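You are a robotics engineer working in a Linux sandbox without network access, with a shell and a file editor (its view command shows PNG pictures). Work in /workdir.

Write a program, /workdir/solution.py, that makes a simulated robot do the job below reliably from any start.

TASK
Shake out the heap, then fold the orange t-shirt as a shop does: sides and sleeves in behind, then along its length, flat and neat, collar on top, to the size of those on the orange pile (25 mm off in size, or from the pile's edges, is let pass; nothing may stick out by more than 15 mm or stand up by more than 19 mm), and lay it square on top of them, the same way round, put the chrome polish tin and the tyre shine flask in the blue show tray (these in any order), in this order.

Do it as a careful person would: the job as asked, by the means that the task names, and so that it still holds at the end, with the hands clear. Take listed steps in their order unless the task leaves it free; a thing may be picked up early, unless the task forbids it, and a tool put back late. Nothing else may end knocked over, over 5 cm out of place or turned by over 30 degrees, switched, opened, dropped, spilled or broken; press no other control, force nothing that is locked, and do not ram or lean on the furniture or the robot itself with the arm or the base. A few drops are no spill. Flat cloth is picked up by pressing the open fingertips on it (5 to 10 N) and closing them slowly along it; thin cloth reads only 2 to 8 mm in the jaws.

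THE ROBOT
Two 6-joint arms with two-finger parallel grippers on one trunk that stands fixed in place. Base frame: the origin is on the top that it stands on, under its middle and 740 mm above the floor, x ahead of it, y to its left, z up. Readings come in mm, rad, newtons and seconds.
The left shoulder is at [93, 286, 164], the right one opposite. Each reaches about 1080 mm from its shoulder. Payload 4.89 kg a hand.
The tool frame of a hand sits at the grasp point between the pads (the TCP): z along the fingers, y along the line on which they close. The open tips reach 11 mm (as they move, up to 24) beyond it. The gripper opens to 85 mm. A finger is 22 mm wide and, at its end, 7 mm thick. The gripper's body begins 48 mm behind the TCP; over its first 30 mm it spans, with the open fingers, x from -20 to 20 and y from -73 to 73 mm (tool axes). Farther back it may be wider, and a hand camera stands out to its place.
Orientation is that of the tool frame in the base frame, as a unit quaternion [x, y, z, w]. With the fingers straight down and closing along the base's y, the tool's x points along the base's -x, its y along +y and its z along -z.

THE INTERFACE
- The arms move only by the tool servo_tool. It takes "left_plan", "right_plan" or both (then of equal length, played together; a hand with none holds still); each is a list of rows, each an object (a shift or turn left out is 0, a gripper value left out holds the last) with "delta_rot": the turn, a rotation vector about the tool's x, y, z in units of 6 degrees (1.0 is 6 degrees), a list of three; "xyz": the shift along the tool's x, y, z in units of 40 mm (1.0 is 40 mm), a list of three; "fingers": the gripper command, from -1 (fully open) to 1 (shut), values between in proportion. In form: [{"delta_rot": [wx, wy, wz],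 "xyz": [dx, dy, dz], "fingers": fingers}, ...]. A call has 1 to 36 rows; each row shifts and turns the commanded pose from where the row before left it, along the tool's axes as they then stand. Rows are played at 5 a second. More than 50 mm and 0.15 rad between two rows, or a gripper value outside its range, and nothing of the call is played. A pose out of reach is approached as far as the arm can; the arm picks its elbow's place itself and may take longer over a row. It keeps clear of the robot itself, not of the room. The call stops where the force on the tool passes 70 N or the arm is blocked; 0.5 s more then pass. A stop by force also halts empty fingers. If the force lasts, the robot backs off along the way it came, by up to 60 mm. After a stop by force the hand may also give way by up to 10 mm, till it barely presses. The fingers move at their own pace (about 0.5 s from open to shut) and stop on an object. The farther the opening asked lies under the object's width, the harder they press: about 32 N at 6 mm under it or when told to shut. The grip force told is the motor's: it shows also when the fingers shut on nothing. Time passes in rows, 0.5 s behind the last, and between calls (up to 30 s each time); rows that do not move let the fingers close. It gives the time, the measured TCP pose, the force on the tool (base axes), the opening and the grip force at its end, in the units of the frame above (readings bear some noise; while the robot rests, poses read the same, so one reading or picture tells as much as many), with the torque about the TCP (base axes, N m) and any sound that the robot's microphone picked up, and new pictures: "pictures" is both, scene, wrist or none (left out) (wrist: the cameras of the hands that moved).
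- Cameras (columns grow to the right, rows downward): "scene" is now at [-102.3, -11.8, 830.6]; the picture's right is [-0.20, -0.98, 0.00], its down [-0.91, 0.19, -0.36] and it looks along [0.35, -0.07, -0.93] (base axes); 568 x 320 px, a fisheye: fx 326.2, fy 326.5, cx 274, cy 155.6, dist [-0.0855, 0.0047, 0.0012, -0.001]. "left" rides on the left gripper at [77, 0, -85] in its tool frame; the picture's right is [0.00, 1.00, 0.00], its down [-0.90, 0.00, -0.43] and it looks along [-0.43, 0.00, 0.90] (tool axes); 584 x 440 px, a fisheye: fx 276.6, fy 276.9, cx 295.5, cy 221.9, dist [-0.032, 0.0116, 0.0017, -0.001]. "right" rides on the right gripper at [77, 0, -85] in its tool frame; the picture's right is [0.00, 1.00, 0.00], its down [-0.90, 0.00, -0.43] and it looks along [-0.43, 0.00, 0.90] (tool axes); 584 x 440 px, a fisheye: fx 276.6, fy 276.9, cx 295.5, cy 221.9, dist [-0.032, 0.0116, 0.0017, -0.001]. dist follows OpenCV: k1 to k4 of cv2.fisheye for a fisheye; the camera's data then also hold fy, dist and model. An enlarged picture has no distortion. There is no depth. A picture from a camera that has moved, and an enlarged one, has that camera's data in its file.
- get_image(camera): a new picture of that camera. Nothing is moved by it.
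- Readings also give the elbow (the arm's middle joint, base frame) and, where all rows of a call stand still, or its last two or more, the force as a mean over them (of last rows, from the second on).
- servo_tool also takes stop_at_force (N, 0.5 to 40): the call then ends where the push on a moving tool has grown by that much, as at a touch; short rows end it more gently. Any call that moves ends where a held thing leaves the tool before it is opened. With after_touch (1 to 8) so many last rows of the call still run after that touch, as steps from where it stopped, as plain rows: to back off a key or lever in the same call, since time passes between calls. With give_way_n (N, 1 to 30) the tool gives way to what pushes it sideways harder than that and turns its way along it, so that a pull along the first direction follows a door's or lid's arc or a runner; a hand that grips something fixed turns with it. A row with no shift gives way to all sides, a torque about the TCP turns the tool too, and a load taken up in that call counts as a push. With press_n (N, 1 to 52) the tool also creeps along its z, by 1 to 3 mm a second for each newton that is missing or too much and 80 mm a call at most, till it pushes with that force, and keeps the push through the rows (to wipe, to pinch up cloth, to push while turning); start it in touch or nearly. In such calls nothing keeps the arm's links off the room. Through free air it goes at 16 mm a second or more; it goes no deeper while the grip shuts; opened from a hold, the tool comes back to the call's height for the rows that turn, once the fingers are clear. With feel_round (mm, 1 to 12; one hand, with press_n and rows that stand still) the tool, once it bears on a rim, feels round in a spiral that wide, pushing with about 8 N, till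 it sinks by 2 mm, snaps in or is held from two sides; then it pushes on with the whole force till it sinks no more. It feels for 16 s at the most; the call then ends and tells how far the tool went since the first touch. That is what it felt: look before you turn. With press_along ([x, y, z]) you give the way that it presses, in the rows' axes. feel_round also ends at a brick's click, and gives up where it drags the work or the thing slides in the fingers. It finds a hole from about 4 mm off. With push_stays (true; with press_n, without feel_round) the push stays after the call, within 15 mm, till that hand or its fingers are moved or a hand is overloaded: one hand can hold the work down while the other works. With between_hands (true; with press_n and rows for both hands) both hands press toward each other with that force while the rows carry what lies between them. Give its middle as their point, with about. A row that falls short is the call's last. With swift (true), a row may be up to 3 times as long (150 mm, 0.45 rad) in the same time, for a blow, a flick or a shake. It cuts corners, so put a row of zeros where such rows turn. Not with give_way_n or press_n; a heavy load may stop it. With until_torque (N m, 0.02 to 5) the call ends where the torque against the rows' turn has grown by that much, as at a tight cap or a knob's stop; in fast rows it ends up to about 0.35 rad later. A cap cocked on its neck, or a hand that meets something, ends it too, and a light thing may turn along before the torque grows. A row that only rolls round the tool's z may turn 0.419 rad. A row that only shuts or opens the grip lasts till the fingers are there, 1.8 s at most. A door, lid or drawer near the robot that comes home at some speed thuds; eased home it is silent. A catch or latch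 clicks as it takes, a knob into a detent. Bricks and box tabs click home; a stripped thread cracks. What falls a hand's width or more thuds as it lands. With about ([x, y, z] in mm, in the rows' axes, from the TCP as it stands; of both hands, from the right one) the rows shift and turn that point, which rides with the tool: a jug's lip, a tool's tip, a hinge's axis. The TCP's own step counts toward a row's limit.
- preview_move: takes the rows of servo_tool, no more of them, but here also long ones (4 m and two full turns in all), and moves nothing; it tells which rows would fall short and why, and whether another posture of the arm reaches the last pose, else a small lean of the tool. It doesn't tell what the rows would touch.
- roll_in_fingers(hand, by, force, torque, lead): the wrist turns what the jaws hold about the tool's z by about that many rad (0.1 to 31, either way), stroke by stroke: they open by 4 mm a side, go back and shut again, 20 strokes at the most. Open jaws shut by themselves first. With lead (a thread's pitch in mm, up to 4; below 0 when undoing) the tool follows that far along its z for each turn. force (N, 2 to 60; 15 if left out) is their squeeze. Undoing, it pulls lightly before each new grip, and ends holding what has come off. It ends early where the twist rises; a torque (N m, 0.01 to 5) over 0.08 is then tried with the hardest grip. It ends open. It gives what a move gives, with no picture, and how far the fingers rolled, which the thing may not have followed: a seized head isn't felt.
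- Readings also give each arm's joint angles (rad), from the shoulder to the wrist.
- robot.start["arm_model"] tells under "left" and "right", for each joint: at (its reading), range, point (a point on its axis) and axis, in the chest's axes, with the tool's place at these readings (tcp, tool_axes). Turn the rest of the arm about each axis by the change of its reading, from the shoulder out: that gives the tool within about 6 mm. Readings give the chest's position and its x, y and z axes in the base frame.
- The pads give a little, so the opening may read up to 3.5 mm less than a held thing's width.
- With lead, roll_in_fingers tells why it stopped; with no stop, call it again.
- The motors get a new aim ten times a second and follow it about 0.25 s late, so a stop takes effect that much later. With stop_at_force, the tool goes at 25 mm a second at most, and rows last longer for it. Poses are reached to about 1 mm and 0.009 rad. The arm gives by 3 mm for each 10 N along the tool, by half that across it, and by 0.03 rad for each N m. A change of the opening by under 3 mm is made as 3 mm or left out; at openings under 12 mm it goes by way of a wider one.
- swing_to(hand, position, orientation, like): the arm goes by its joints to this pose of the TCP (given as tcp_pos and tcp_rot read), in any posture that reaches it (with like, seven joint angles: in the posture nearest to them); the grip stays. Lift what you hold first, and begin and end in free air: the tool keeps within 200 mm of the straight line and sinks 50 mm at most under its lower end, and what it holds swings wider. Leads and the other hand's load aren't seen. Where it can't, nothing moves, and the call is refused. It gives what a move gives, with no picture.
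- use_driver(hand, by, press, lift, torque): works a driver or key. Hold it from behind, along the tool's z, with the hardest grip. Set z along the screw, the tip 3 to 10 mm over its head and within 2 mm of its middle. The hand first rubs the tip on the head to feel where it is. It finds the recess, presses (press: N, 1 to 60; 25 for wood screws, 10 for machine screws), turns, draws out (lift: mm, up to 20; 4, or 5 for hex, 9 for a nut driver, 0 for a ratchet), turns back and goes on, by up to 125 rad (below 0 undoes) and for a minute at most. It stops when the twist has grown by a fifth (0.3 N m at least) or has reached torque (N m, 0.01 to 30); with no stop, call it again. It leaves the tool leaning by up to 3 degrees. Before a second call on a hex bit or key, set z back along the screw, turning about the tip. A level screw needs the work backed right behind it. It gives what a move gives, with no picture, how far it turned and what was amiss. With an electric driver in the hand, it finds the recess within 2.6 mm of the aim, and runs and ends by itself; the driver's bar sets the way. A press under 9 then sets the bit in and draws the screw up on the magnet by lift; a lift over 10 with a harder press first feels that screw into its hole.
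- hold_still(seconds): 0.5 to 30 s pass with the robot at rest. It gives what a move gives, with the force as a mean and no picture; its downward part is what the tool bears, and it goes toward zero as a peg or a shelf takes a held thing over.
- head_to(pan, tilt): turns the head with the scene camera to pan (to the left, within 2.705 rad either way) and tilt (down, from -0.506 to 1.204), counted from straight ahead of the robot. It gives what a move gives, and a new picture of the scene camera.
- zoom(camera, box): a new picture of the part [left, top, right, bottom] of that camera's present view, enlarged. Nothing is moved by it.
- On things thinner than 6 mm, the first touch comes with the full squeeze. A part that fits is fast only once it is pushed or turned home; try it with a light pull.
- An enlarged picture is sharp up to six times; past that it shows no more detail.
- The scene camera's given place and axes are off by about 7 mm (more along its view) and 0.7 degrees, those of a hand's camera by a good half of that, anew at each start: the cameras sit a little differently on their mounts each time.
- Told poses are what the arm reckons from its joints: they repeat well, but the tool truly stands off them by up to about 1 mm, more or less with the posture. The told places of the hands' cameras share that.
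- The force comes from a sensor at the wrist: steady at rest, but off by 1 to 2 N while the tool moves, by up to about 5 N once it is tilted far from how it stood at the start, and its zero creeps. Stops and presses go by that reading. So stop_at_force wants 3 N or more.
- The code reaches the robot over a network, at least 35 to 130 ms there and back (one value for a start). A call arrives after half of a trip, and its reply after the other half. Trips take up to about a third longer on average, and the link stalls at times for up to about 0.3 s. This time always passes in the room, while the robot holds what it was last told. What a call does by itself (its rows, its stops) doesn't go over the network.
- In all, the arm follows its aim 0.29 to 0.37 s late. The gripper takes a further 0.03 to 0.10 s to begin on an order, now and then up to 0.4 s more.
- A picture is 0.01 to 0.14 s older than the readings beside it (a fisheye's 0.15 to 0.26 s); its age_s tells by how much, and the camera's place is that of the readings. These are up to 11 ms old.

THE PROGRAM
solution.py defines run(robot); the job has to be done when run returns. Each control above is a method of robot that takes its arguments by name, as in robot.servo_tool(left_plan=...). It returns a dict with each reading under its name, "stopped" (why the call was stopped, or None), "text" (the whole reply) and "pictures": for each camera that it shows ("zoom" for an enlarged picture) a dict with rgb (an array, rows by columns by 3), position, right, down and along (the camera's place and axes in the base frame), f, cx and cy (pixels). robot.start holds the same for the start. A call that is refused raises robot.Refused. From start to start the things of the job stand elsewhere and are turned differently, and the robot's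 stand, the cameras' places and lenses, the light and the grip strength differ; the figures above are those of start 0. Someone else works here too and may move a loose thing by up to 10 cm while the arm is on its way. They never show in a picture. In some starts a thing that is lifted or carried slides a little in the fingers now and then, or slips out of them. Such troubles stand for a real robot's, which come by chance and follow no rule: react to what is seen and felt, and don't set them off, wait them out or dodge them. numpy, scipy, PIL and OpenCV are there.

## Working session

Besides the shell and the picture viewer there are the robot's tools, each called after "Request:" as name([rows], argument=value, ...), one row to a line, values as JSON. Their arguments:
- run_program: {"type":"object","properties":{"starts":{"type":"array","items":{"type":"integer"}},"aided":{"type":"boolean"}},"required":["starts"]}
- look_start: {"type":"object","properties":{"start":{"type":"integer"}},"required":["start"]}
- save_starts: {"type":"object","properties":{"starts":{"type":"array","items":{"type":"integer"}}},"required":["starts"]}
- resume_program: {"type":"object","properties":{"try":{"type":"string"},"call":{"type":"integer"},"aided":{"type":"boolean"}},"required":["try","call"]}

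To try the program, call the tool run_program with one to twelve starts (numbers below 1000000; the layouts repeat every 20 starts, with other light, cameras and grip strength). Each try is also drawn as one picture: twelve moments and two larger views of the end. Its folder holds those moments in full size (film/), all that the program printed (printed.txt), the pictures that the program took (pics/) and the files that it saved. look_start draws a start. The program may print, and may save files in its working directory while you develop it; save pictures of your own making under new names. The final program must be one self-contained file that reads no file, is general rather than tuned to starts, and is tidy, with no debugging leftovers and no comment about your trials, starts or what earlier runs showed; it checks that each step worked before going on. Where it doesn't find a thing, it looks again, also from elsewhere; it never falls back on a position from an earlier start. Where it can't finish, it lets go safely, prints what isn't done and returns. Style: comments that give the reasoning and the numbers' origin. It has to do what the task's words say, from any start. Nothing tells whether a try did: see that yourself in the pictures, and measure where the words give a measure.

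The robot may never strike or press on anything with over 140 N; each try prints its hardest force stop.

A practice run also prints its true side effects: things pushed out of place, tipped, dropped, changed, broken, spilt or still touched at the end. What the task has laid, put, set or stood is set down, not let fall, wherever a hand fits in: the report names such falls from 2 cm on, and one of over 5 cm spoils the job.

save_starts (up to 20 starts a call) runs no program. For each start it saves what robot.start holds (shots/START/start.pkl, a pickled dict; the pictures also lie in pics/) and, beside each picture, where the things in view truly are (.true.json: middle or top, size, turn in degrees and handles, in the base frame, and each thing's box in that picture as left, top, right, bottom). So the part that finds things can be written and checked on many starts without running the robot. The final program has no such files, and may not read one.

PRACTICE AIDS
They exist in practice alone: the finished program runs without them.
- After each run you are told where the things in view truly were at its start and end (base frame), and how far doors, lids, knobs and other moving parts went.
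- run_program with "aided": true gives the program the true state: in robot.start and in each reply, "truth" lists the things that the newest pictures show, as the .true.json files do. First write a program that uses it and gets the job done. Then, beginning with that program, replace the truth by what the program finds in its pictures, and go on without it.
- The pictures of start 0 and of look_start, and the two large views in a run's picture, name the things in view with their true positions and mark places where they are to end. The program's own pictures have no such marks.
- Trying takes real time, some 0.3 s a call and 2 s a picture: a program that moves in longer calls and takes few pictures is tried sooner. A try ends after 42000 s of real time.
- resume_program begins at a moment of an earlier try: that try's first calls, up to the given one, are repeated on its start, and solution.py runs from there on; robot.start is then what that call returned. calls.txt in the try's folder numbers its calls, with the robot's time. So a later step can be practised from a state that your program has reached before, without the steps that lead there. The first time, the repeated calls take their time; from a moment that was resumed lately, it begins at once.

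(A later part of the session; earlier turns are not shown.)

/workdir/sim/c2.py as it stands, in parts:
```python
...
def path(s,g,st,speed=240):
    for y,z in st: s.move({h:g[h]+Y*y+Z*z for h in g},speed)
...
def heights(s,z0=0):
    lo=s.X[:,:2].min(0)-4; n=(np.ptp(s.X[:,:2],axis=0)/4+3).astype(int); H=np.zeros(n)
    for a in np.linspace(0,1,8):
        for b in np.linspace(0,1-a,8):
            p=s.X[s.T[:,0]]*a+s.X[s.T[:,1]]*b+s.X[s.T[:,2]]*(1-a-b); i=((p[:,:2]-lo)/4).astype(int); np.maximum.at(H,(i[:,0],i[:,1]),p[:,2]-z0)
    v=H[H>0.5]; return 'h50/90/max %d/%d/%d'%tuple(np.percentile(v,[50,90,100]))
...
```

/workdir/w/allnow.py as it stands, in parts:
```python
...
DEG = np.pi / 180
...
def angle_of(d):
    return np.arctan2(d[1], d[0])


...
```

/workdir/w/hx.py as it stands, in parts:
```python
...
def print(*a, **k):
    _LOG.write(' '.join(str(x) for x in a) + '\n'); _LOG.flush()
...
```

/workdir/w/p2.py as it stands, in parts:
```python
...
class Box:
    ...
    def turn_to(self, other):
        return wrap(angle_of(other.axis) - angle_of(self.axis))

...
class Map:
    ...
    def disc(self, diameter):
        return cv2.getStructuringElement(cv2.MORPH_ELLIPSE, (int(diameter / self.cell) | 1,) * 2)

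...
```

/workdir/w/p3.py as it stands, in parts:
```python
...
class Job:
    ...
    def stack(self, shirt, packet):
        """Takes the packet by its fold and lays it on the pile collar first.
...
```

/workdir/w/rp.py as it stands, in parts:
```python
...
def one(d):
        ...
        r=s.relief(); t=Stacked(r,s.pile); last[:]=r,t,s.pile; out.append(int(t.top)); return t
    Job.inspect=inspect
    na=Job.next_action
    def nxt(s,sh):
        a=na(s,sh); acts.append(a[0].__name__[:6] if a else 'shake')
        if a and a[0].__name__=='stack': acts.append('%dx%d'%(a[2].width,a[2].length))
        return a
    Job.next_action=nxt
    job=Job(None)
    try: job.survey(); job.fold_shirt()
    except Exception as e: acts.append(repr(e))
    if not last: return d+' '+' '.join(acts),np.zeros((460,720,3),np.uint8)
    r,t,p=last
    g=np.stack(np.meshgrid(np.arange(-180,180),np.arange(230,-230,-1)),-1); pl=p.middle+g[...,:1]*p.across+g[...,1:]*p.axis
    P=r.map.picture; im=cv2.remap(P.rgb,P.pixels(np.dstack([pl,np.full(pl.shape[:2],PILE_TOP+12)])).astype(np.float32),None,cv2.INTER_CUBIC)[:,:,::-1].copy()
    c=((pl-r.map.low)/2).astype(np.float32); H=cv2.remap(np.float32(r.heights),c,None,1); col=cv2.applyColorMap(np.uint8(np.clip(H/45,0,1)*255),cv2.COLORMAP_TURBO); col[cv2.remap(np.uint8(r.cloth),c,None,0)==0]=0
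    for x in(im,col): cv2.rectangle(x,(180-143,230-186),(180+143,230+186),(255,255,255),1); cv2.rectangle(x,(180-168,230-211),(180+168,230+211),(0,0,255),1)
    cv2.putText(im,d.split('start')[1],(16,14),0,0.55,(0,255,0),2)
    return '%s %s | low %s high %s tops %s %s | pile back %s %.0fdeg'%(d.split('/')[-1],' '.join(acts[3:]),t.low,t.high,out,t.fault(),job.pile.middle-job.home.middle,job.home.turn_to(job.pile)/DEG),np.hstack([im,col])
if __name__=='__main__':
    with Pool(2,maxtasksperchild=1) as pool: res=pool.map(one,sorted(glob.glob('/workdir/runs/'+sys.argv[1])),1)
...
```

Request:
run_program(starts=[120,123,124,126,129,130,136,137,138,141,148,153])

```text
start 120: the program ran to its end; ended at 390 s after 213 calls; force stops 0; side effects: none; picture: runs/035_start120/film.png
truly, at the start (base frame, mm): orange t-shirt middle [519.0, 262.0, 44.0], its own corners (two of the hem, then the upper outer ends) [[447.0, 323.0, 4.0], [540.0, 268.0, 2.0], [374.0, 230.0, 12.0], [513.0, 353.0, 1.0]], the middle of its top edge [574.0, 162.0, 5.0], 12% lying open; chrome polish tin middle [289.0, -126.0, 28.0], turned -173.0 degrees; meet tray top [196.0, 72.0, 4.0], turned 42.0 degrees; tyre shine flask middle [300.0, -215.0, 62.0], turned -173.0 degrees; folded orange t-shirt middle [586.0, 616.0, 29.0], turned 45.0 degrees; folded orange t-shirt middle [594.0, 616.0, 10.0], turned 42.0 degrees; white washing tub middle [882.0, 441.0, 40.0], turned 44.0 degrees; polish board middle [295.0, -170.0, 5.0], turned -173.0 degrees
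truly, at the end (base frame, mm): orange t-shirt middle [607.0, 595.0, 51.0], its own corners (two of the hem, then the upper outer ends) [[473.0, 636.0, 41.0], [542.0, 727.0, 44.0], [551.0, 643.0, 50.0], [541.0, 636.0, 50.0]], the middle of its top edge [480.0, 724.0, 41.0], 30% lying open; chrome polish tin middle [222.0, 43.0, 22.0], turned -176.0 degrees; meet tray top [196.0, 72.0, 4.0], turned 42.0 degrees; tyre shine flask middle [170.0, 100.0, 56.0], turned -138.0 degrees; polish board middle [295.0, -171.0, 5.0], turned -173.0 degrees
On the pile the t-shirt measures 302 x 359 x 34 mm.

start 123: the program ran to its end; ended at 411 s after 220 calls; force stops 0; side effects: none; picture: runs/035_start123/film.png
truly, at the start (base frame, mm): orange t-shirt middle [519.0, 333.0, 44.0], its own corners (two of the hem, then the upper outer ends) [[447.0, 393.0, 4.0], [540.0, 338.0, 2.0], [374.0, 301.0, 12.0], [513.0, 424.0, 1.0]], the middle of its top edge [574.0, 233.0, 5.0], 12% lying open; chrome polish tin middle [368.0, 18.0, 28.0], turned 176.0 degrees; meet tray top [174.0, 84.0, 4.0], turned 45.0 degrees; tyre shine flask middle [362.0, -72.0, 62.0], turned 176.0 degrees; polish board middle [365.0, -27.0, 5.0], turned 176.0 degrees
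truly, at the end (base frame, mm): orange t-shirt middle [642.0, 695.0, 51.0], its own corners (two of the hem, then the upper outer ends) [[522.0, 734.0, 45.0], [581.0, 835.0, 50.0], [587.0, 736.0, 52.0], [575.0, 741.0, 57.0]], the middle of its top edge [525.0, 840.0, 41.0], 30% lying open; chrome polish tin middle [201.0, 57.0, 22.0], turned 177.0 degrees; meet tray top [174.0, 84.0, 4.0], turned 45.0 degrees; tyre shine flask middle [147.0, 108.0, 56.0], turned -134.0 degrees
On the pile the t-shirt measures 294 x 367 x 30 mm.

start 124: the program ran to its end; ended at 395 s after 210 calls; force stops 0; side effects: none; picture: runs/035_start124/film.png
truly, at the start (base frame, mm): orange t-shirt middle [590.0, 262.0, 44.0], its own corners (two of the hem, then the upper outer ends) [[518.0, 323.0, 4.0], [611.0, 268.0, 2.0], [444.0, 230.0, 12.0], [583.0, 353.0, 1.0]], the middle of its top edge [645.0, 162.0, 5.0], 12% lying open; chrome polish tin middle [372.0, -215.0, 28.0], turned 3.0 degrees; meet tray top [223.0, 66.0, 4.0], turned 29.0 degrees; tyre shine flask middle [367.0, -125.0, 62.0], turned 3.0 degrees; polish board middle [369.0, -170.0, 5.0], turned 3.0 degrees
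truly, at the end (base frame, mm): orange t-shirt middle [704.0, 657.0, 50.0], its own corners (two of the hem, then the upper outer ends) [[576.0, 711.0, 44.0], [688.0, 802.0, 47.0], [651.0, 709.0, 59.0], [675.0, 708.0, 58.0]], the middle of its top edge [592.0, 804.0, 41.0], 31% lying open; chrome polish tin middle [242.0, 33.0, 22.0], turned -23.0 degrees; meet tray top [223.0, 66.0, 4.0], turned 29.0 degrees; tyre shine flask middle [205.0, 99.0, 56.0], turned 28.0 degrees; polish board middle [369.0, -170.0, 5.0], turned 3.0 degrees
On the pile the t-shirt measures 309 x 361 x 28 mm.
Looking again, since a move was stopped: stopped in row 7 (right hand): the held thing left the tool; the commanded pose is now the measured one
Looking again, since a move was stopped: stopped in row 5 (right hand): the held thing left the tool; the commanded pose is now the measured one

start 126: the program ran to its end; ended at 389 s after 208 calls; force stops 0; side effects: none; picture: runs/035_start126/film.png
truly, at the start (base frame, mm): orange t-shirt middle [570.0, 218.0, 44.0], its own corners (two of the hem, then the upper outer ends) [[642.0, 158.0, 4.0], [549.0, 213.0, 2.0], [715.0, 250.0, 12.0], [576.0, 128.0, 1.0]], the middle of its top edge [515.0, 318.0, 5.0], 12% lying open; chrome polish tin middle [407.0, -196.0, 28.0], turned 41.0 degrees; meet tray top [224.0, 68.0, 4.0], turned 18.0 degrees; tyre shine flask middle [348.0, -128.0, 62.0], turned 41.0 degrees; polish board middle [378.0, -162.0, 5.0], turned 41.0 degrees
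truly, at the end (base frame, mm): orange t-shirt middle [715.0, 629.0, 51.0], its own corners (two of the hem, then the upper outer ends) [[564.0, 702.0, 44.0], [686.0, 771.0, 44.0], [661.0, 675.0, 44.0], [687.0, 688.0, 60.0]], the middle of its top edge [611.0, 772.0, 41.0], 29% lying open; chrome polish tin middle [238.0, 33.0, 22.0], turned 11.0 degrees; meet tray top [224.0, 68.0, 4.0], turned 18.0 degrees; tyre shine flask middle [214.0, 106.0, 56.0], turned 18.0 degrees; polish board middle [378.0, -162.0, 5.0], turned 41.0 degrees
On the pile the t-shirt measures 296 x 360 x 32 mm.

start 129: the program ran to its end; ended at 385 s after 197 calls; force stops 0; side effects: none; picture: runs/035_start129/film.png
truly, at the start (base frame, mm): orange t-shirt middle [570.0, 218.0, 44.0], its own corners (two of the hem, then the upper outer ends) [[642.0, 158.0, 4.0], [549.0, 213.0, 2.0], [715.0, 250.0, 12.0], [576.0, 128.0, 1.0]], the middle of its top edge [515.0, 318.0, 5.0], 12% lying open; chrome polish tin middle [365.0, -172.0, 28.0], turned -23.0 degrees; meet tray top [238.0, 81.0, 4.0], turned 42.0 degrees; tyre shine flask middle [400.0, -89.0, 62.0], turned -23.0 degrees; polish board middle [383.0, -130.0, 5.0], turned -23.0 degrees
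truly, at the end (base frame, mm): orange t-shirt middle [703.0, 657.0, 51.0], its own corners (two of the hem, then the upper outer ends) [[542.0, 672.0, 47.0], [627.0, 794.0, 44.0], [631.0, 682.0, 44.0], [665.0, 701.0, 56.0]], the middle of its top edge [560.0, 773.0, 41.0], 30% lying open; chrome polish tin middle [263.0, 53.0, 22.0], turned -25.0 degrees; meet tray top [238.0, 81.0, 4.0], turned 42.0 degrees; tyre shine flask middle [213.0, 107.0, 56.0], turned 43.0 degrees; polish board middle [383.0, -130.0, 5.0], turned -23.0 degrees
On the pile the t-shirt measures 302 x 355 x 28 mm.

start 130: the program ran to its end; ended at 387 s after 207 calls; force stops 0; side effects: none; picture: runs/035_start130/film.png
truly, at the start (base frame, mm): orange t-shirt middle [519.0, 191.0, 44.0], its own corners (two of the hem, then the upper outer ends) [[447.0, 252.0, 4.0], [540.0, 197.0, 2.0], [374.0, 159.0, 12.0], [513.0, 282.0, 1.0]], the middle of its top edge [574.0, 92.0, 5.0], 12% lying open; chrome polish tin middle [411.0, -146.0, 28.0], turned 149.0 degrees; meet tray top [209.0, -14.0, 4.0], turned 31.0 degrees; tyre shine flask middle [364.0, -222.0, 62.0], turned 149.0 degrees; polish board middle [387.0, -184.0, 5.0], turned 149.0 degrees
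truly, at the end (base frame, mm): orange t-shirt middle [615.0, 582.0, 50.0], its own corners (two of the hem, then the upper outer ends) [[484.0, 634.0, 47.0], [611.0, 745.0, 42.0], [535.0, 638.0, 46.0], [579.0, 652.0, 63.0]], the middle of its top edge [490.0, 722.0, 41.0], 30% lying open; chrome polish tin middle [224.0, -51.0, 22.0], turned 134.0 degrees; meet tray top [209.0, -14.0, 4.0], turned 31.0 degrees; tyre shine flask middle [184.0, 18.0, 56.0], turned -149.0 degrees; polish board middle [387.0, -184.0, 5.0], turned 149.0 degrees
On the pile the t-shirt measures 299 x 367 x 32 mm.

start 136: the program ran to its end; ended at 396 s after 207 calls; force stops 0; side effects: none; picture: runs/035_start136/film.png
truly, at the start (base frame, mm): orange t-shirt middle [535.0, 183.0, 44.0], its own corners (two of the hem, then the upper outer ends) [[606.0, 123.0, 4.0], [514.0, 178.0, 2.0], [680.0, 215.0, 12.0], [541.0, 92.0, 1.0]], the middle of its top edge [479.0, 283.0, 5.0], 12% lying open; chrome polish tin middle [286.0, -194.0, 28.0], turned -49.0 degrees; meet tray top [207.0, 24.0, 4.0], turned 82.0 degrees; tyre shine flask middle [354.0, -134.0, 62.0], turned -49.0 degrees; polish board middle [320.0, -164.0, 5.0], turned -49.0 degrees
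truly, at the end (base frame, mm): orange t-shirt middle [640.0, 582.0, 51.0], its own corners (two of the hem, then the upper outer ends) [[472.0, 572.0, 43.0], [568.0, 727.0, 44.0], [562.0, 644.0, 45.0], [606.0, 632.0, 52.0]], the middle of its top edge [502.0, 698.0, 41.0], 29% lying open; chrome polish tin middle [243.0, 16.0, 22.0], turned -15.0 degrees; meet tray top [207.0, 24.0, 4.0], turned 82.0 degrees; tyre shine flask middle [174.0, 25.0, 56.0], turned -98.0 degrees; polish board middle [320.0, -164.0, 5.0], turned -49.0 degrees
On the pile the t-shirt measures 292 x 356 x 32 mm.

start 137: the program ran to its end; ended at 342 s after 183 calls; force stops 0; side effects: none; picture: runs/035_start137/film.png
truly, at the start (base frame, mm): orange t-shirt middle [519.0, 191.0, 44.0], its own corners (two of the hem, then the upper outer ends) [[447.0, 252.0, 4.0], [540.0, 197.0, 2.0], [374.0, 159.0, 12.0], [513.0, 282.0, 1.0]], the middle of its top edge [574.0, 92.0, 5.0], 12% lying open; chrome polish tin middle [410.0, -127.0, 28.0], turned 136.0 degrees; meet tray top [188.0, -66.0, 4.0], turned 77.0 degrees; tyre shine flask middle [348.0, -193.0, 62.0], turned 136.0 degrees; polish board middle [379.0, -160.0, 5.0], turned 136.0 degrees
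truly, at the end (base frame, mm): orange t-shirt middle [619.0, 534.0, 50.0], its own corners (two of the hem, then the upper outer ends) [[484.0, 572.0, 51.0], [586.0, 669.0, 42.0], [547.0, 598.0, 56.0], [576.0, 582.0, 59.0]], the middle of its top edge [490.0, 673.0, 41.0], 31% lying open; chrome polish tin middle [225.0, -76.0, 22.0], turned 169.0 degrees; meet tray top [188.0, -66.0, 4.0], turned 77.0 degrees; tyre shine flask middle [153.0, -57.0, 56.0], turned 77.0 degrees; polish board middle [379.0, -160.0, 5.0], turned 136.0 degrees
On the pile the t-shirt measures 302 x 368 x 30 mm.

start 138: the program ran to its end; ended at 410 s after 214 calls; force stops 0; side effects: none; picture: runs/035_start138/film.png
truly, at the start (base frame, mm): orange t-shirt middle [570.0, 218.0, 44.0], its own corners (two of the hem, then the upper outer ends) [[642.0, 158.0, 4.0], [549.0, 213.0, 2.0], [715.0, 250.0, 12.0], [576.0, 128.0, 1.0]], the middle of its top edge [515.0, 318.0, 5.0], 12% lying open; chrome polish tin middle [434.0, -20.0, 28.0], turned 130.0 degrees; meet tray top [225.0, 40.0, 4.0], turned 72.0 degrees; tyre shine flask middle [365.0, -78.0, 62.0], turned 130.0 degrees; polish board middle [400.0, -49.0, 5.0], turned 130.0 degrees
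truly, at the end (base frame, mm): orange t-shirt middle [675.0, 609.0, 51.0], its own corners (two of the hem, then the upper outer ends) [[485.0, 632.0, 37.0], [662.0, 751.0, 44.0], [628.0, 682.0, 47.0], [620.0, 660.0, 58.0]], the middle of its top edge [593.0, 776.0, 41.0], 30% lying open; chrome polish tin middle [262.0, 27.0, 22.0], turned 157.0 degrees; meet tray top [225.0, 40.0, 4.0], turned 72.0 degrees; tyre shine flask middle [189.0, 52.0, 56.0], turned 72.0 degrees
On the pile the t-shirt measures 298 x 363 x 32 mm.

start 141: the program ran to its end; ended at 372 s after 207 calls; force stops 0; side effects: none; picture: runs/035_start141/film.png
truly, at the start (base frame, mm): orange t-shirt middle [590.0, 262.0, 44.0], its own corners (two of the hem, then the upper outer ends) [[518.0, 323.0, 4.0], [611.0, 268.0, 2.0], [444.0, 230.0, 12.0], [583.0, 353.0, 1.0]], the middle of its top edge [645.0, 162.0, 5.0], 12% lying open; chrome polish tin middle [396.0, -99.0, 28.0], turned -179.0 degrees; meet tray top [226.0, 59.0, 4.0], turned 45.0 degrees; tyre shine flask middle [397.0, -189.0, 62.0], turned -179.0 degrees; polish board middle [396.0, -144.0, 5.0], turned -179.0 degrees; folded orange t-shirt middle [649.0, 654.0, 29.0], turned 59.0 degrees; folded orange t-shirt middle [656.0, 656.0, 10.0], turned 56.0 degrees; white washing tub middle [964.0, 452.0, 40.0], turned 45.0 degrees
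truly, at the end (base frame, mm): orange t-shirt middle [669.0, 645.0, 51.0], its own corners (two of the hem, then the upper outer ends) [[541.0, 652.0, 46.0], [580.0, 773.0, 45.0], [592.0, 682.0, 45.0], [596.0, 665.0, 53.0]], the middle of its top edge [513.0, 744.0, 41.0], 30% lying open; chrome polish tin middle [253.0, 34.0, 22.0], turned -179.0 degrees; meet tray top [226.0, 59.0, 4.0], turned 45.0 degrees; tyre shine flask middle [202.0, 87.0, 56.0], turned -135.0 degrees; polish board middle [397.0, -144.0, 5.0], turned -179.0 degrees
On the pile the t-shirt measures 299 x 358 x 32 mm.

start 148: the program ran to its end; ended at 379 s after 206 calls; force stops 0; side effects: none; picture: runs/035_start148/film.png
truly, at the start (base frame, mm): orange t-shirt middle [590.0, 262.0, 44.0], its own corners (two of the hem, then the upper outer ends) [[518.0, 323.0, 4.0], [611.0, 268.0, 2.0], [444.0, 230.0, 12.0], [583.0, 353.0, 1.0]], the middle of its top edge [645.0, 162.0, 5.0], 12% lying open; chrome polish tin middle [383.0, -77.0, 28.0], turned -162.0 degrees; meet tray top [257.0, 59.0, 4.0], turned 40.0 degrees; tyre shine flask middle [410.0, -162.0, 62.0], turned -162.0 degrees; polish board middle [397.0, -119.0, 5.0], turned -162.0 degrees; folded orange t-shirt middle [631.0, 632.0, 29.0], turned 48.0 degrees
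truly, at the end (base frame, mm): orange t-shirt middle [650.0, 620.0, 51.0], its own corners (two of the hem, then the upper outer ends) [[480.0, 662.0, 48.0], [601.0, 740.0, 45.0], [582.0, 674.0, 60.0], [641.0, 682.0, 61.0]], the middle of its top edge [502.0, 724.0, 41.0], 29% lying open; chrome polish tin middle [281.0, 31.0, 22.0], turned -167.0 degrees; meet tray top [257.0, 59.0, 4.0], turned 40.0 degrees; tyre shine flask middle [232.0, 90.0, 56.0], turned -140.0 degrees; polish board middle [397.0, -120.0, 5.0], turned -162.0 degrees
On the pile the t-shirt measures 291 x 369 x 38 mm.

start 153: the program ran to its end; ended at 408 s after 206 calls; force stops 0; side effects: none; picture: runs/035_start153/film.png
truly, at the start (base frame, mm): orange t-shirt middle [590.0, 262.0, 44.0], its own corners (two of the hem, then the upper outer ends) [[518.0, 323.0, 4.0], [611.0, 268.0, 2.0], [444.0, 230.0, 12.0], [583.0, 353.0, 1.0]], the middle of its top edge [645.0, 162.0, 5.0], 12% lying open; chrome polish tin middle [337.0, -89.0, 28.0], turned -129.0 degrees; meet tray top [246.0, 53.0, 4.0], turned 21.0 degrees; tyre shine flask middle [407.0, -146.0, 62.0], turned -129.0 degrees; polish board middle [372.0, -117.0, 5.0], turned -129.0 degrees; blue show tray middle [246.0, 53.0, 15.0], turned 21.0 degrees
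truly, at the end (base frame, mm): orange t-shirt middle [672.0, 615.0, 50.0], its own corners (two of the hem, then the upper outer ends) [[577.0, 678.0, 41.0], [640.0, 776.0, 43.0], [621.0, 686.0, 50.0], [645.0, 667.0, 55.0]], the middle of its top edge [559.0, 760.0, 41.0], 29% lying open; chrome polish tin middle [259.0, 18.0, 22.0], turned -152.0 degrees; meet tray top [246.0, 53.0, 4.0], turned 21.0 degrees; tyre shine flask middle [233.0, 88.0, 56.0], turned -159.0 degrees; polish board middle [372.0, -117.0, 5.0], turned -129.0 degrees
On the pile the t-shirt measures 297 x 367 x 32 mm.
```

```bash
cd /workdir; cmp solution.py w/final_035.py && cmp solution.py runs/035_start120/solution.py && echo "solution.py is the file that was run"; python3 w/rp.py '035_*'
```

```text
solution.py is the file that was run
035_start120 fold_h fold_h turn_p turn_p stack 285x349 | low [-150. -184.] high [152. 175.] tops [38, 36, 34, 34] None | pile back [ -2. -11.] 3deg
035_start123 fold_h fold_h turn_p turn_p stack 280x353 | low [-140. -189.] high [154. 178.] tops [36, 32, 32, 30] None | pile back [  5. -13.] -1deg
035_start124 fold_h turn_p turn_p stack 284x352 | low [-153.40971015 -185.77369397] high [155.82626217 175.26956486] tops [28] None | pile back [ -3.4913977  -19.05539845] -4deg
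035_start126 fold_h turn_p turn_p stack 278x348 | low [-146.69110991 -190.25620965] high [149.21948056 170.03084876] tops [36, 32, 34, 32] None | pile back [-7.02018158e-03 -3.43623140e+01] -9deg
035_start129 fold_h turn_p turn_p stack 282x349 | low [-146.59756589 -186.14606157] high [155.45103926 168.74559239] tops [36, 32, 28] None | pile back [  1.54496998 -13.86337413] -3deg
035_start130 fold_h turn_p turn_p stack 279x360 | low [-147.47573687 -191.45525175] high [151.19403796 175.54535733] tops [34, 32, 34, 32] None | pile back [ 0.0196079  -1.03187419] 3deg
035_start136 fold_h turn_p turn_p stack 275x347 | low [-147.3061821  -185.96227877] high [144.68118076 169.83370734] tops [40, 38, 32, 32] None | pile back [ -6.65923152 -10.56595022] 1deg
035_start137 fold_h fold_h turn_p turn_p stack 286x360 | low [-150.91168891 -200.50308645] high [151.00119394 167.67653226] tops [30] None | pile back [ 0.12465669 -9.09718936] 2deg
035_start138 fold_h fold_h turn_p turn_p stack 280x357 | low [-146.00679266 -191.49545766] high [151.62313958 171.07451347] tops [40, 40, 36, 32] None | pile back [ -3.11012323 -21.14175869] 1deg
035_start141 fold_h turn_p turn_p stack 280x349 | low [-141.33784663 -189.00427063] high [157.59962873 169.02893067] tops [36, 36, 34, 32] None | pile back [4.98345229 2.28485545] 2deg
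035_start148 fold_h turn_p turn_p stack 274x349 | low [-145.34701631 -186.4636535 ] high [145.23462352 182.95209682] tops [40, 40, 40, 38] None | pile back [-2.74325232 -3.25080546] 3deg
035_start153 fold_h turn_p turn_p stack 287x343 | low [-149.00446756 -183.4652857 ] high [147.93677661 183.30369899] tops [34, 32, 32, 32] None | pile back [ -4.45253404 -14.24453676] 1deg
```

View /workdir/w/t.png

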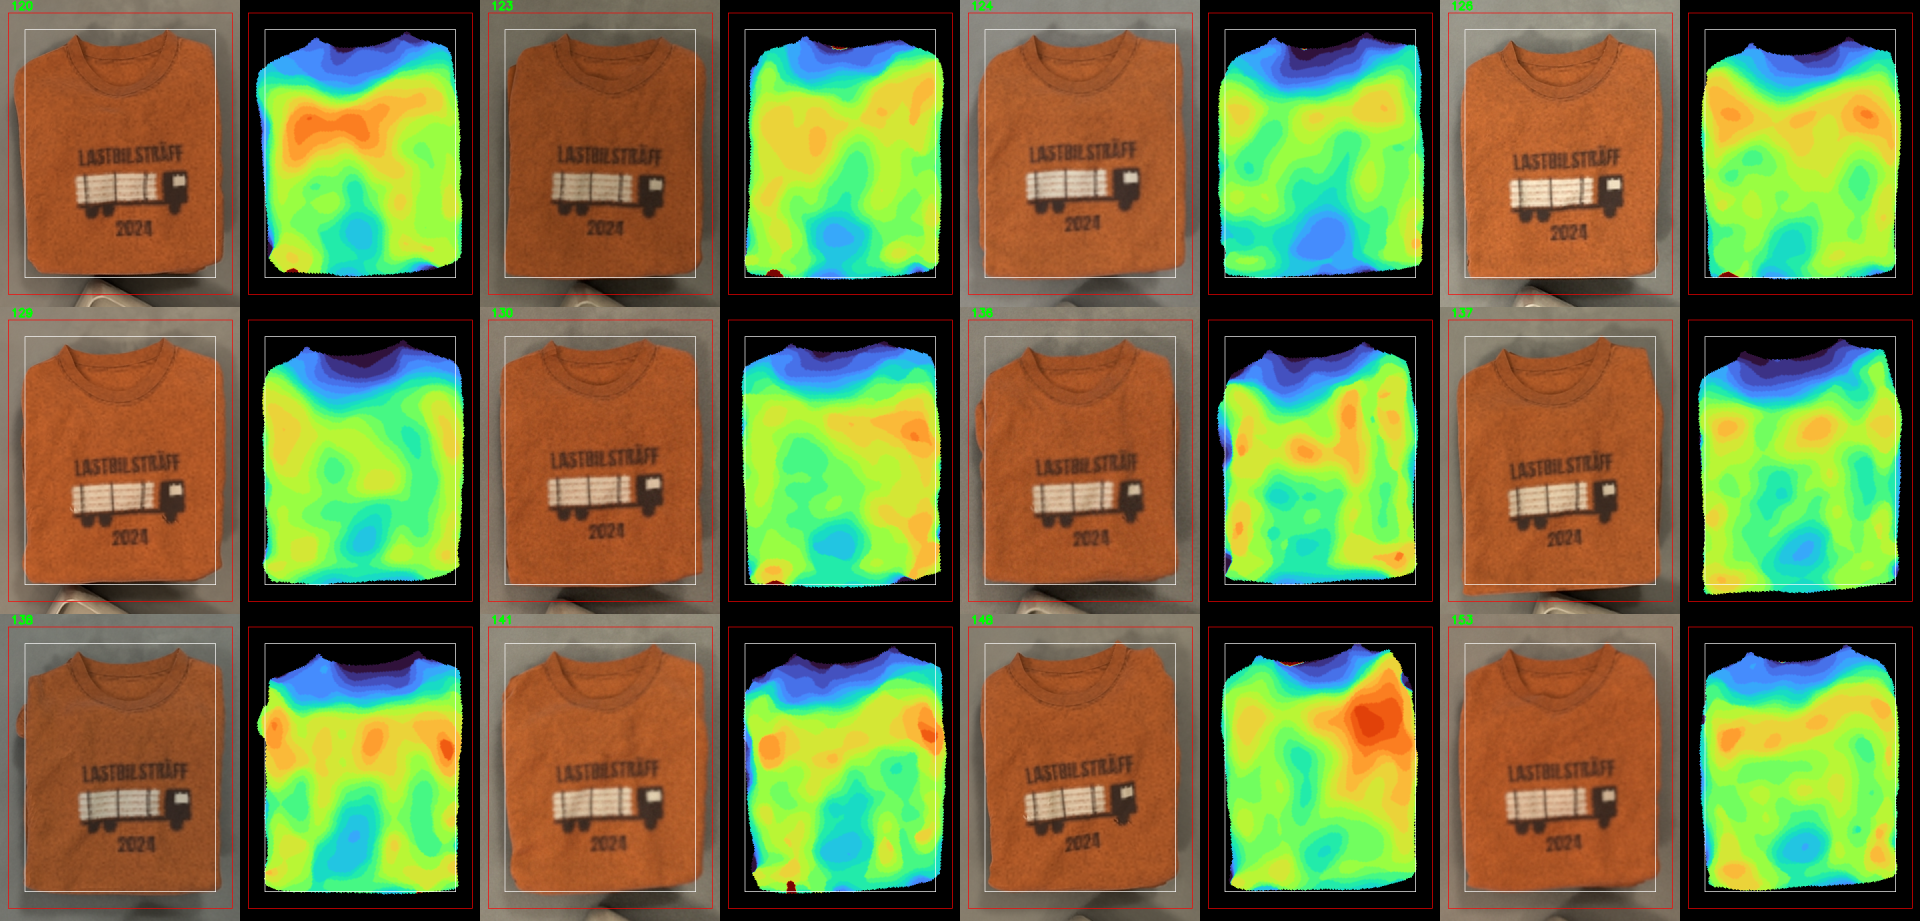

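```bash
cd /workdir && python3 - <<'EOF'
s=open('w/rp.py').read()
s=s.replace("    job=Job(None)\n","""    path=[]; fp=Job.find_pile
    def find_pile(s,*a,**k):
        b=fp(s,*a,**k); path.append(b); return b
    Job.find_pile=find_pile
    job=Job(None)
""")
i=s.index("    g=np.stack(np.meshgrid"); j=s.index("if __name__")
s=s[:i]+"""    h=job.home; k=cv2.erode(np.uint8(r.cloth),r.map.disc(21))>0; H=r.heights[k&(r.heights<50)]
    a=t.all_cloth; ys=np.arange(-170,130,10); lo=np.array([a[abs(a[:,1]-y)<3,0].min() for y in ys]); hi=np.array([a[abs(a[:,1]-y)<3,0].max() for y in ys])
    return '%s top %d p99.9 %d med %d | out %.0f %.0f width %.0f | home %d,%d %.0f: '%(d[-3:],t.top,np.percentile(H,99.9),np.median(r.heights[r.inner]),np.median(lo)-lo.min(),hi.max()-np.median(hi),np.median(hi-lo),*h.middle,angle_of(h.axis)/DEG-90)+' '.join('(%d,%d %.0f)'%(*(b.middle-h.middle),h.turn_to(b)/DEG) for b in path[2:])
if __name__=='__main__':
    with Pool(2,maxtasksperchild=1) as pool: print('\\n'.join(pool.map(one,sorted(glob.glob('/workdir/runs/'+sys.argv[1])),1)))
"""
open('w/rp2.py','w').write(s)
EOF
python3 w/rp2.py '035_*'; python3 w/rp2.py '028_*'
```

```text
120 top 34 p99.9 34 med 22 | out 10 3 width 295 | home 850,22 1: (0,0 0) (-111,-27 27) (-52,-17 15) (-2,-10 3)
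123 top 30 p99.9 30 med 22 | out 8 5 width 288 | home 940,68 -1: (0,1 -0) (-141,-30 29) (-157,-44 31) (-66,-23 14) (4,-12 -1)
124 top 28 p99.9 30 med 20 | out 2 3 width 303 | home 968,8 -2: (0,0 0) (-233,-57 35) (-107,-25 16) (-3,-19 -4)
126 top 32 p99.9 34 med 22 | out 4 5 width 289 | home 953,-5 -0: (0,0 -0) (-198,-44 28) (-88,-34 8) (0,-34 -9)
129 top 28 p99.9 28 med 20 | out 2 3 width 296 | home 959,6 7: (0,0 -0) (-183,-58 23) (-80,-22 11) (1,-13 -3)
130 top 32 p99.9 34 med 22 | out 3 2 width 291 | home 844,-3 -6: (0,0 -0) (-114,-12 28) (-50,-5 16) (0,-1 3)
136 top 32 p99.9 34 med 22 | out 10 5 width 285 | home 864,-9 5: (0,0 -0) (-110,-33 22) (-55,-15 12) (-6,-10 1)
137 top 30 p99.9 30 med 20 | out 5 4 width 295 | home 816,-23 -5: (0,0 -0) (-107,-15 24) (-46,-10 13) (0,-9 2)
138 top 32 p99.9 36 med 22 | out 12 6 width 288 | home 916,-5 -17: (0,0 0) (-159,-4 39) (-70,-5 19) (-3,-21 1)
141 top 32 p99.9 36 med 22 | out 5 5 width 295 | home 921,5 14: (0,0 -0) (-166,-62 14) (-71,-21 9) (4,2 2)
148 top 38 p99.9 38 med 22 | out 9 4 width 283 | home 892,1 2: (0,0 0) (-159,-44 28) (-75,-14 16) (-2,-3 3)
153 top 32 p99.9 32 med 22 | out 4 3 width 290 | home 916,-3 -7: (0,0 0) (-173,-27 36) (-93,-10 20) (-4,-14 1)
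101 top 34 p99.9 36 med 22 | out 7 2 width 290 | home 920,4 14: (0,0 -0) (-164,-57 12) (-76,-24 6) (-1,-1 1)
102 top 32 p99.9 34 med 22 | out 6 4 width 293 | home 902,-16 -10: (0,0 0) (-155,-15 35) (-71,-4 18) (-4,-12 1)
105 top 30 p99.9 30 med 20 | out 4 3 width 298 | home 902,-23 -1: (0,0 -0) (-144,-30 27) (-65,-22 12) (-1,-18 -1)
107 top 34 p99.9 34 med 22 | out 4 5 width 292 | home 948,-24 4: (0,0 0) (-145,-33 23) (-62,-20 7) (3,-12 -3)
108 top 32 p99.9 32 med 22 | out 3 5 width 286 | home 895,2 2: (0,0 -0) (-151,-41 26) (-65,-18 13) (2,-5 -1)
111 top 30 p99.9 32 med 22 | out 4 9 width 289 | home 918,-25 -2: (0,0 0) (-134,-29 29) (-56,-9 13) (5,-6 -0)
112 top 32 p99.9 32 med 24 | out 9 3 width 296 | home 881,-8 -10: (0,0 0) (-136,-11 34) (-65,-5 16) (-5,-5 1)
113 top 36 p99.9 36 med 24 | out 4 3 width 289 | home 917,-2 -7: (0,0 0) (-172,-26 35) (-73,-14 15) (4,-12 -1)
114 top 34 p99.9 36 med 24 | out 4 3 width 296 | home 934,-29 5: (0,0 0) (-176,-46 21) (-78,-13 10) (4,-9 -4)
115 top 34 p99.9 36 med 26 | out 4 9 width 286 | home 959,3 7: (0,0 0) (-198,-58 21) (-97,-27 9) (-6,-5 1)
118 top 34 p99.9 36 med 22 | out 3 7 width 292 | home 917,-4 -16: (0,0 0) (-159,-4 39) (-66,-1 20) (4,-6 2)
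119 top 32 p99.9 32 med 22 | out 10 5 width 294 | home 895,-14 -7: (0,1 0) (-145,-18 33) (-62,-3 19) (5,0 5)
```

View /workdir/runs/035_start126/film.png

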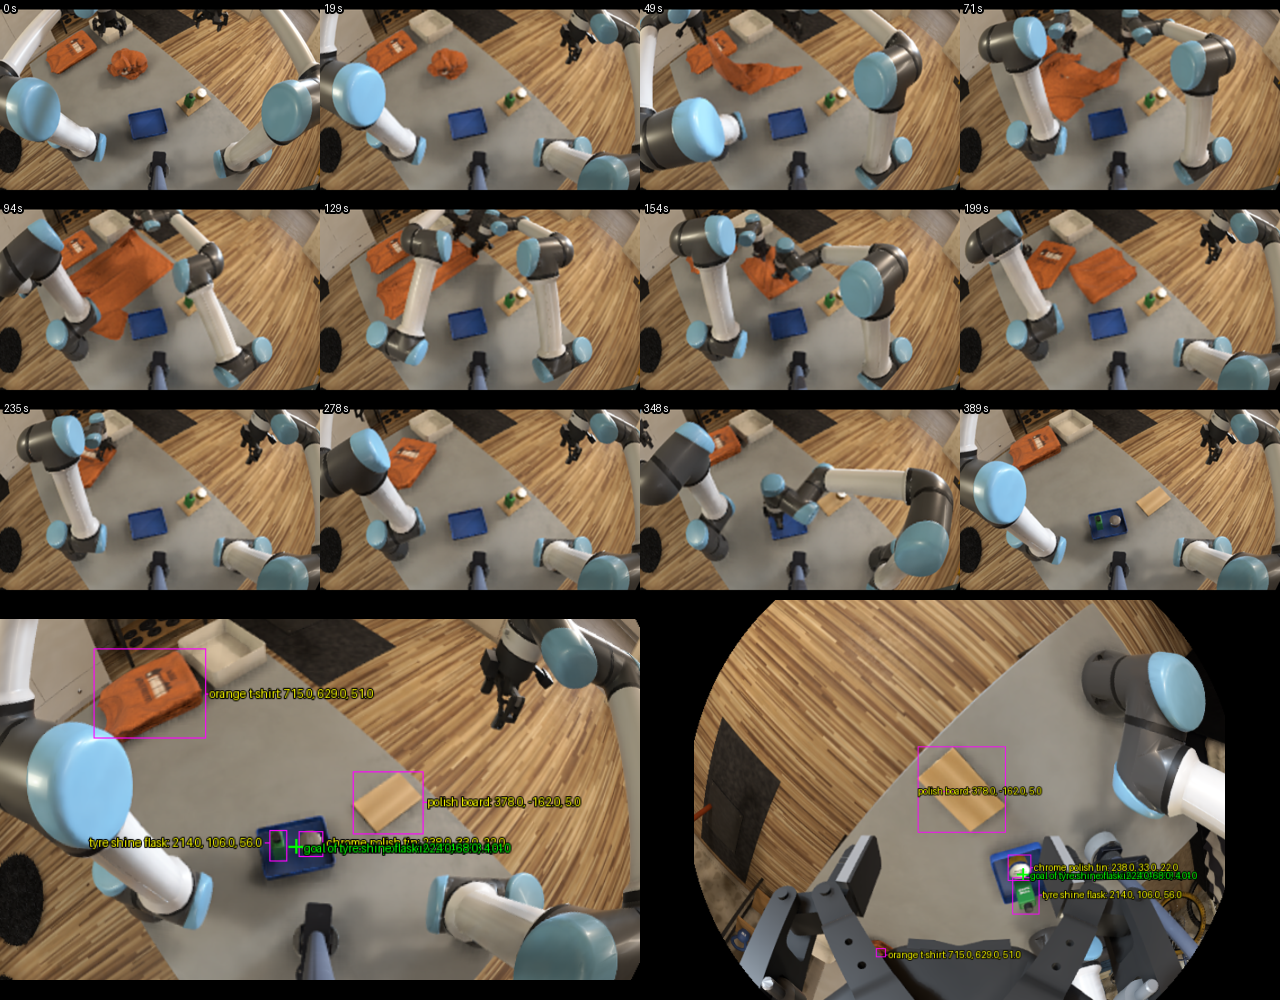

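```bash
cd /workdir && python3 - <<'EOF'
import cv2,glob,numpy as np
def tile(f,t):
    im=cv2.resize(cv2.imread(f),(200,200),interpolation=cv2.INTER_AREA); cv2.putText(im,t,(4,16),0,0.5,(0,255,0),2); return im
ims=[tile(sorted(glob.glob(d+'/pics/*zoom.png'))[-1],d[-3:]+' end') for d in sorted(glob.glob('runs/035_*'))]
fs=sorted(glob.glob('runs/035_start124/pics/*zoom.png'))[-18:]
ims+=[tile(f,'124 #'+f.split('/')[-1][:3]) for f in fs]
cv2.imwrite('w/t.png',np.vstack([np.hstack(ims[i:i+6]) for i in range(0,30,6)]))
EOF
grep -niE "truth|trial|debug|pickle|open\(|imwrite|layout|\bstarts\b|earlier run" solution.py; cmp solution.py runs/035_start153/solution.py && echo same
```

```text
same
```

View /workdir/w/t.png

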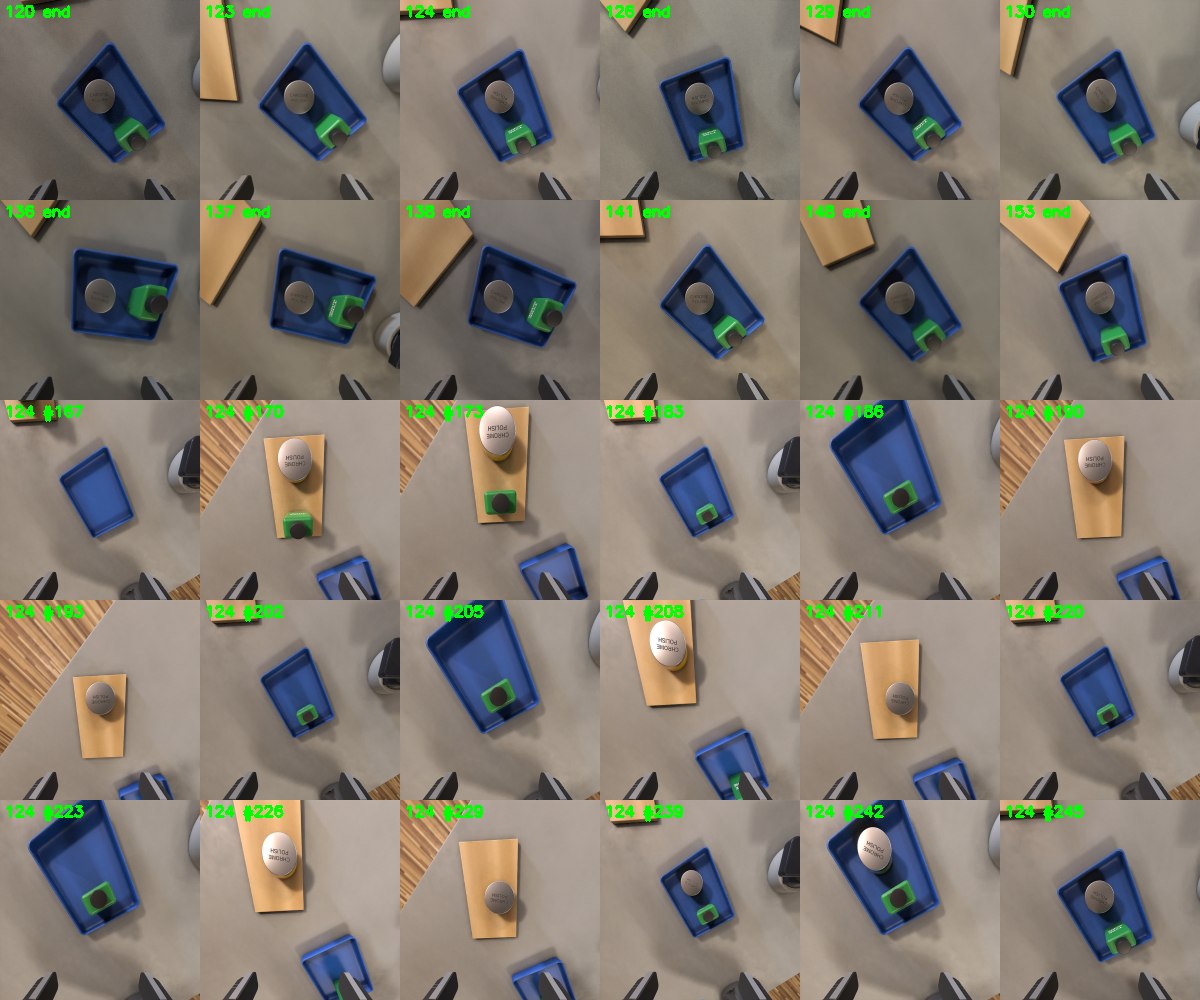

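```bash
cd /workdir && cmp solution.py w/final_035.py && echo same && python -m py_compile solution.py && echo compiles && wc -l solution.py && grep -nE "truth|open\(|imwrite|\.save\(|pickle" solution.py | head
```

```text
same
compiles
1399 solution.py
```

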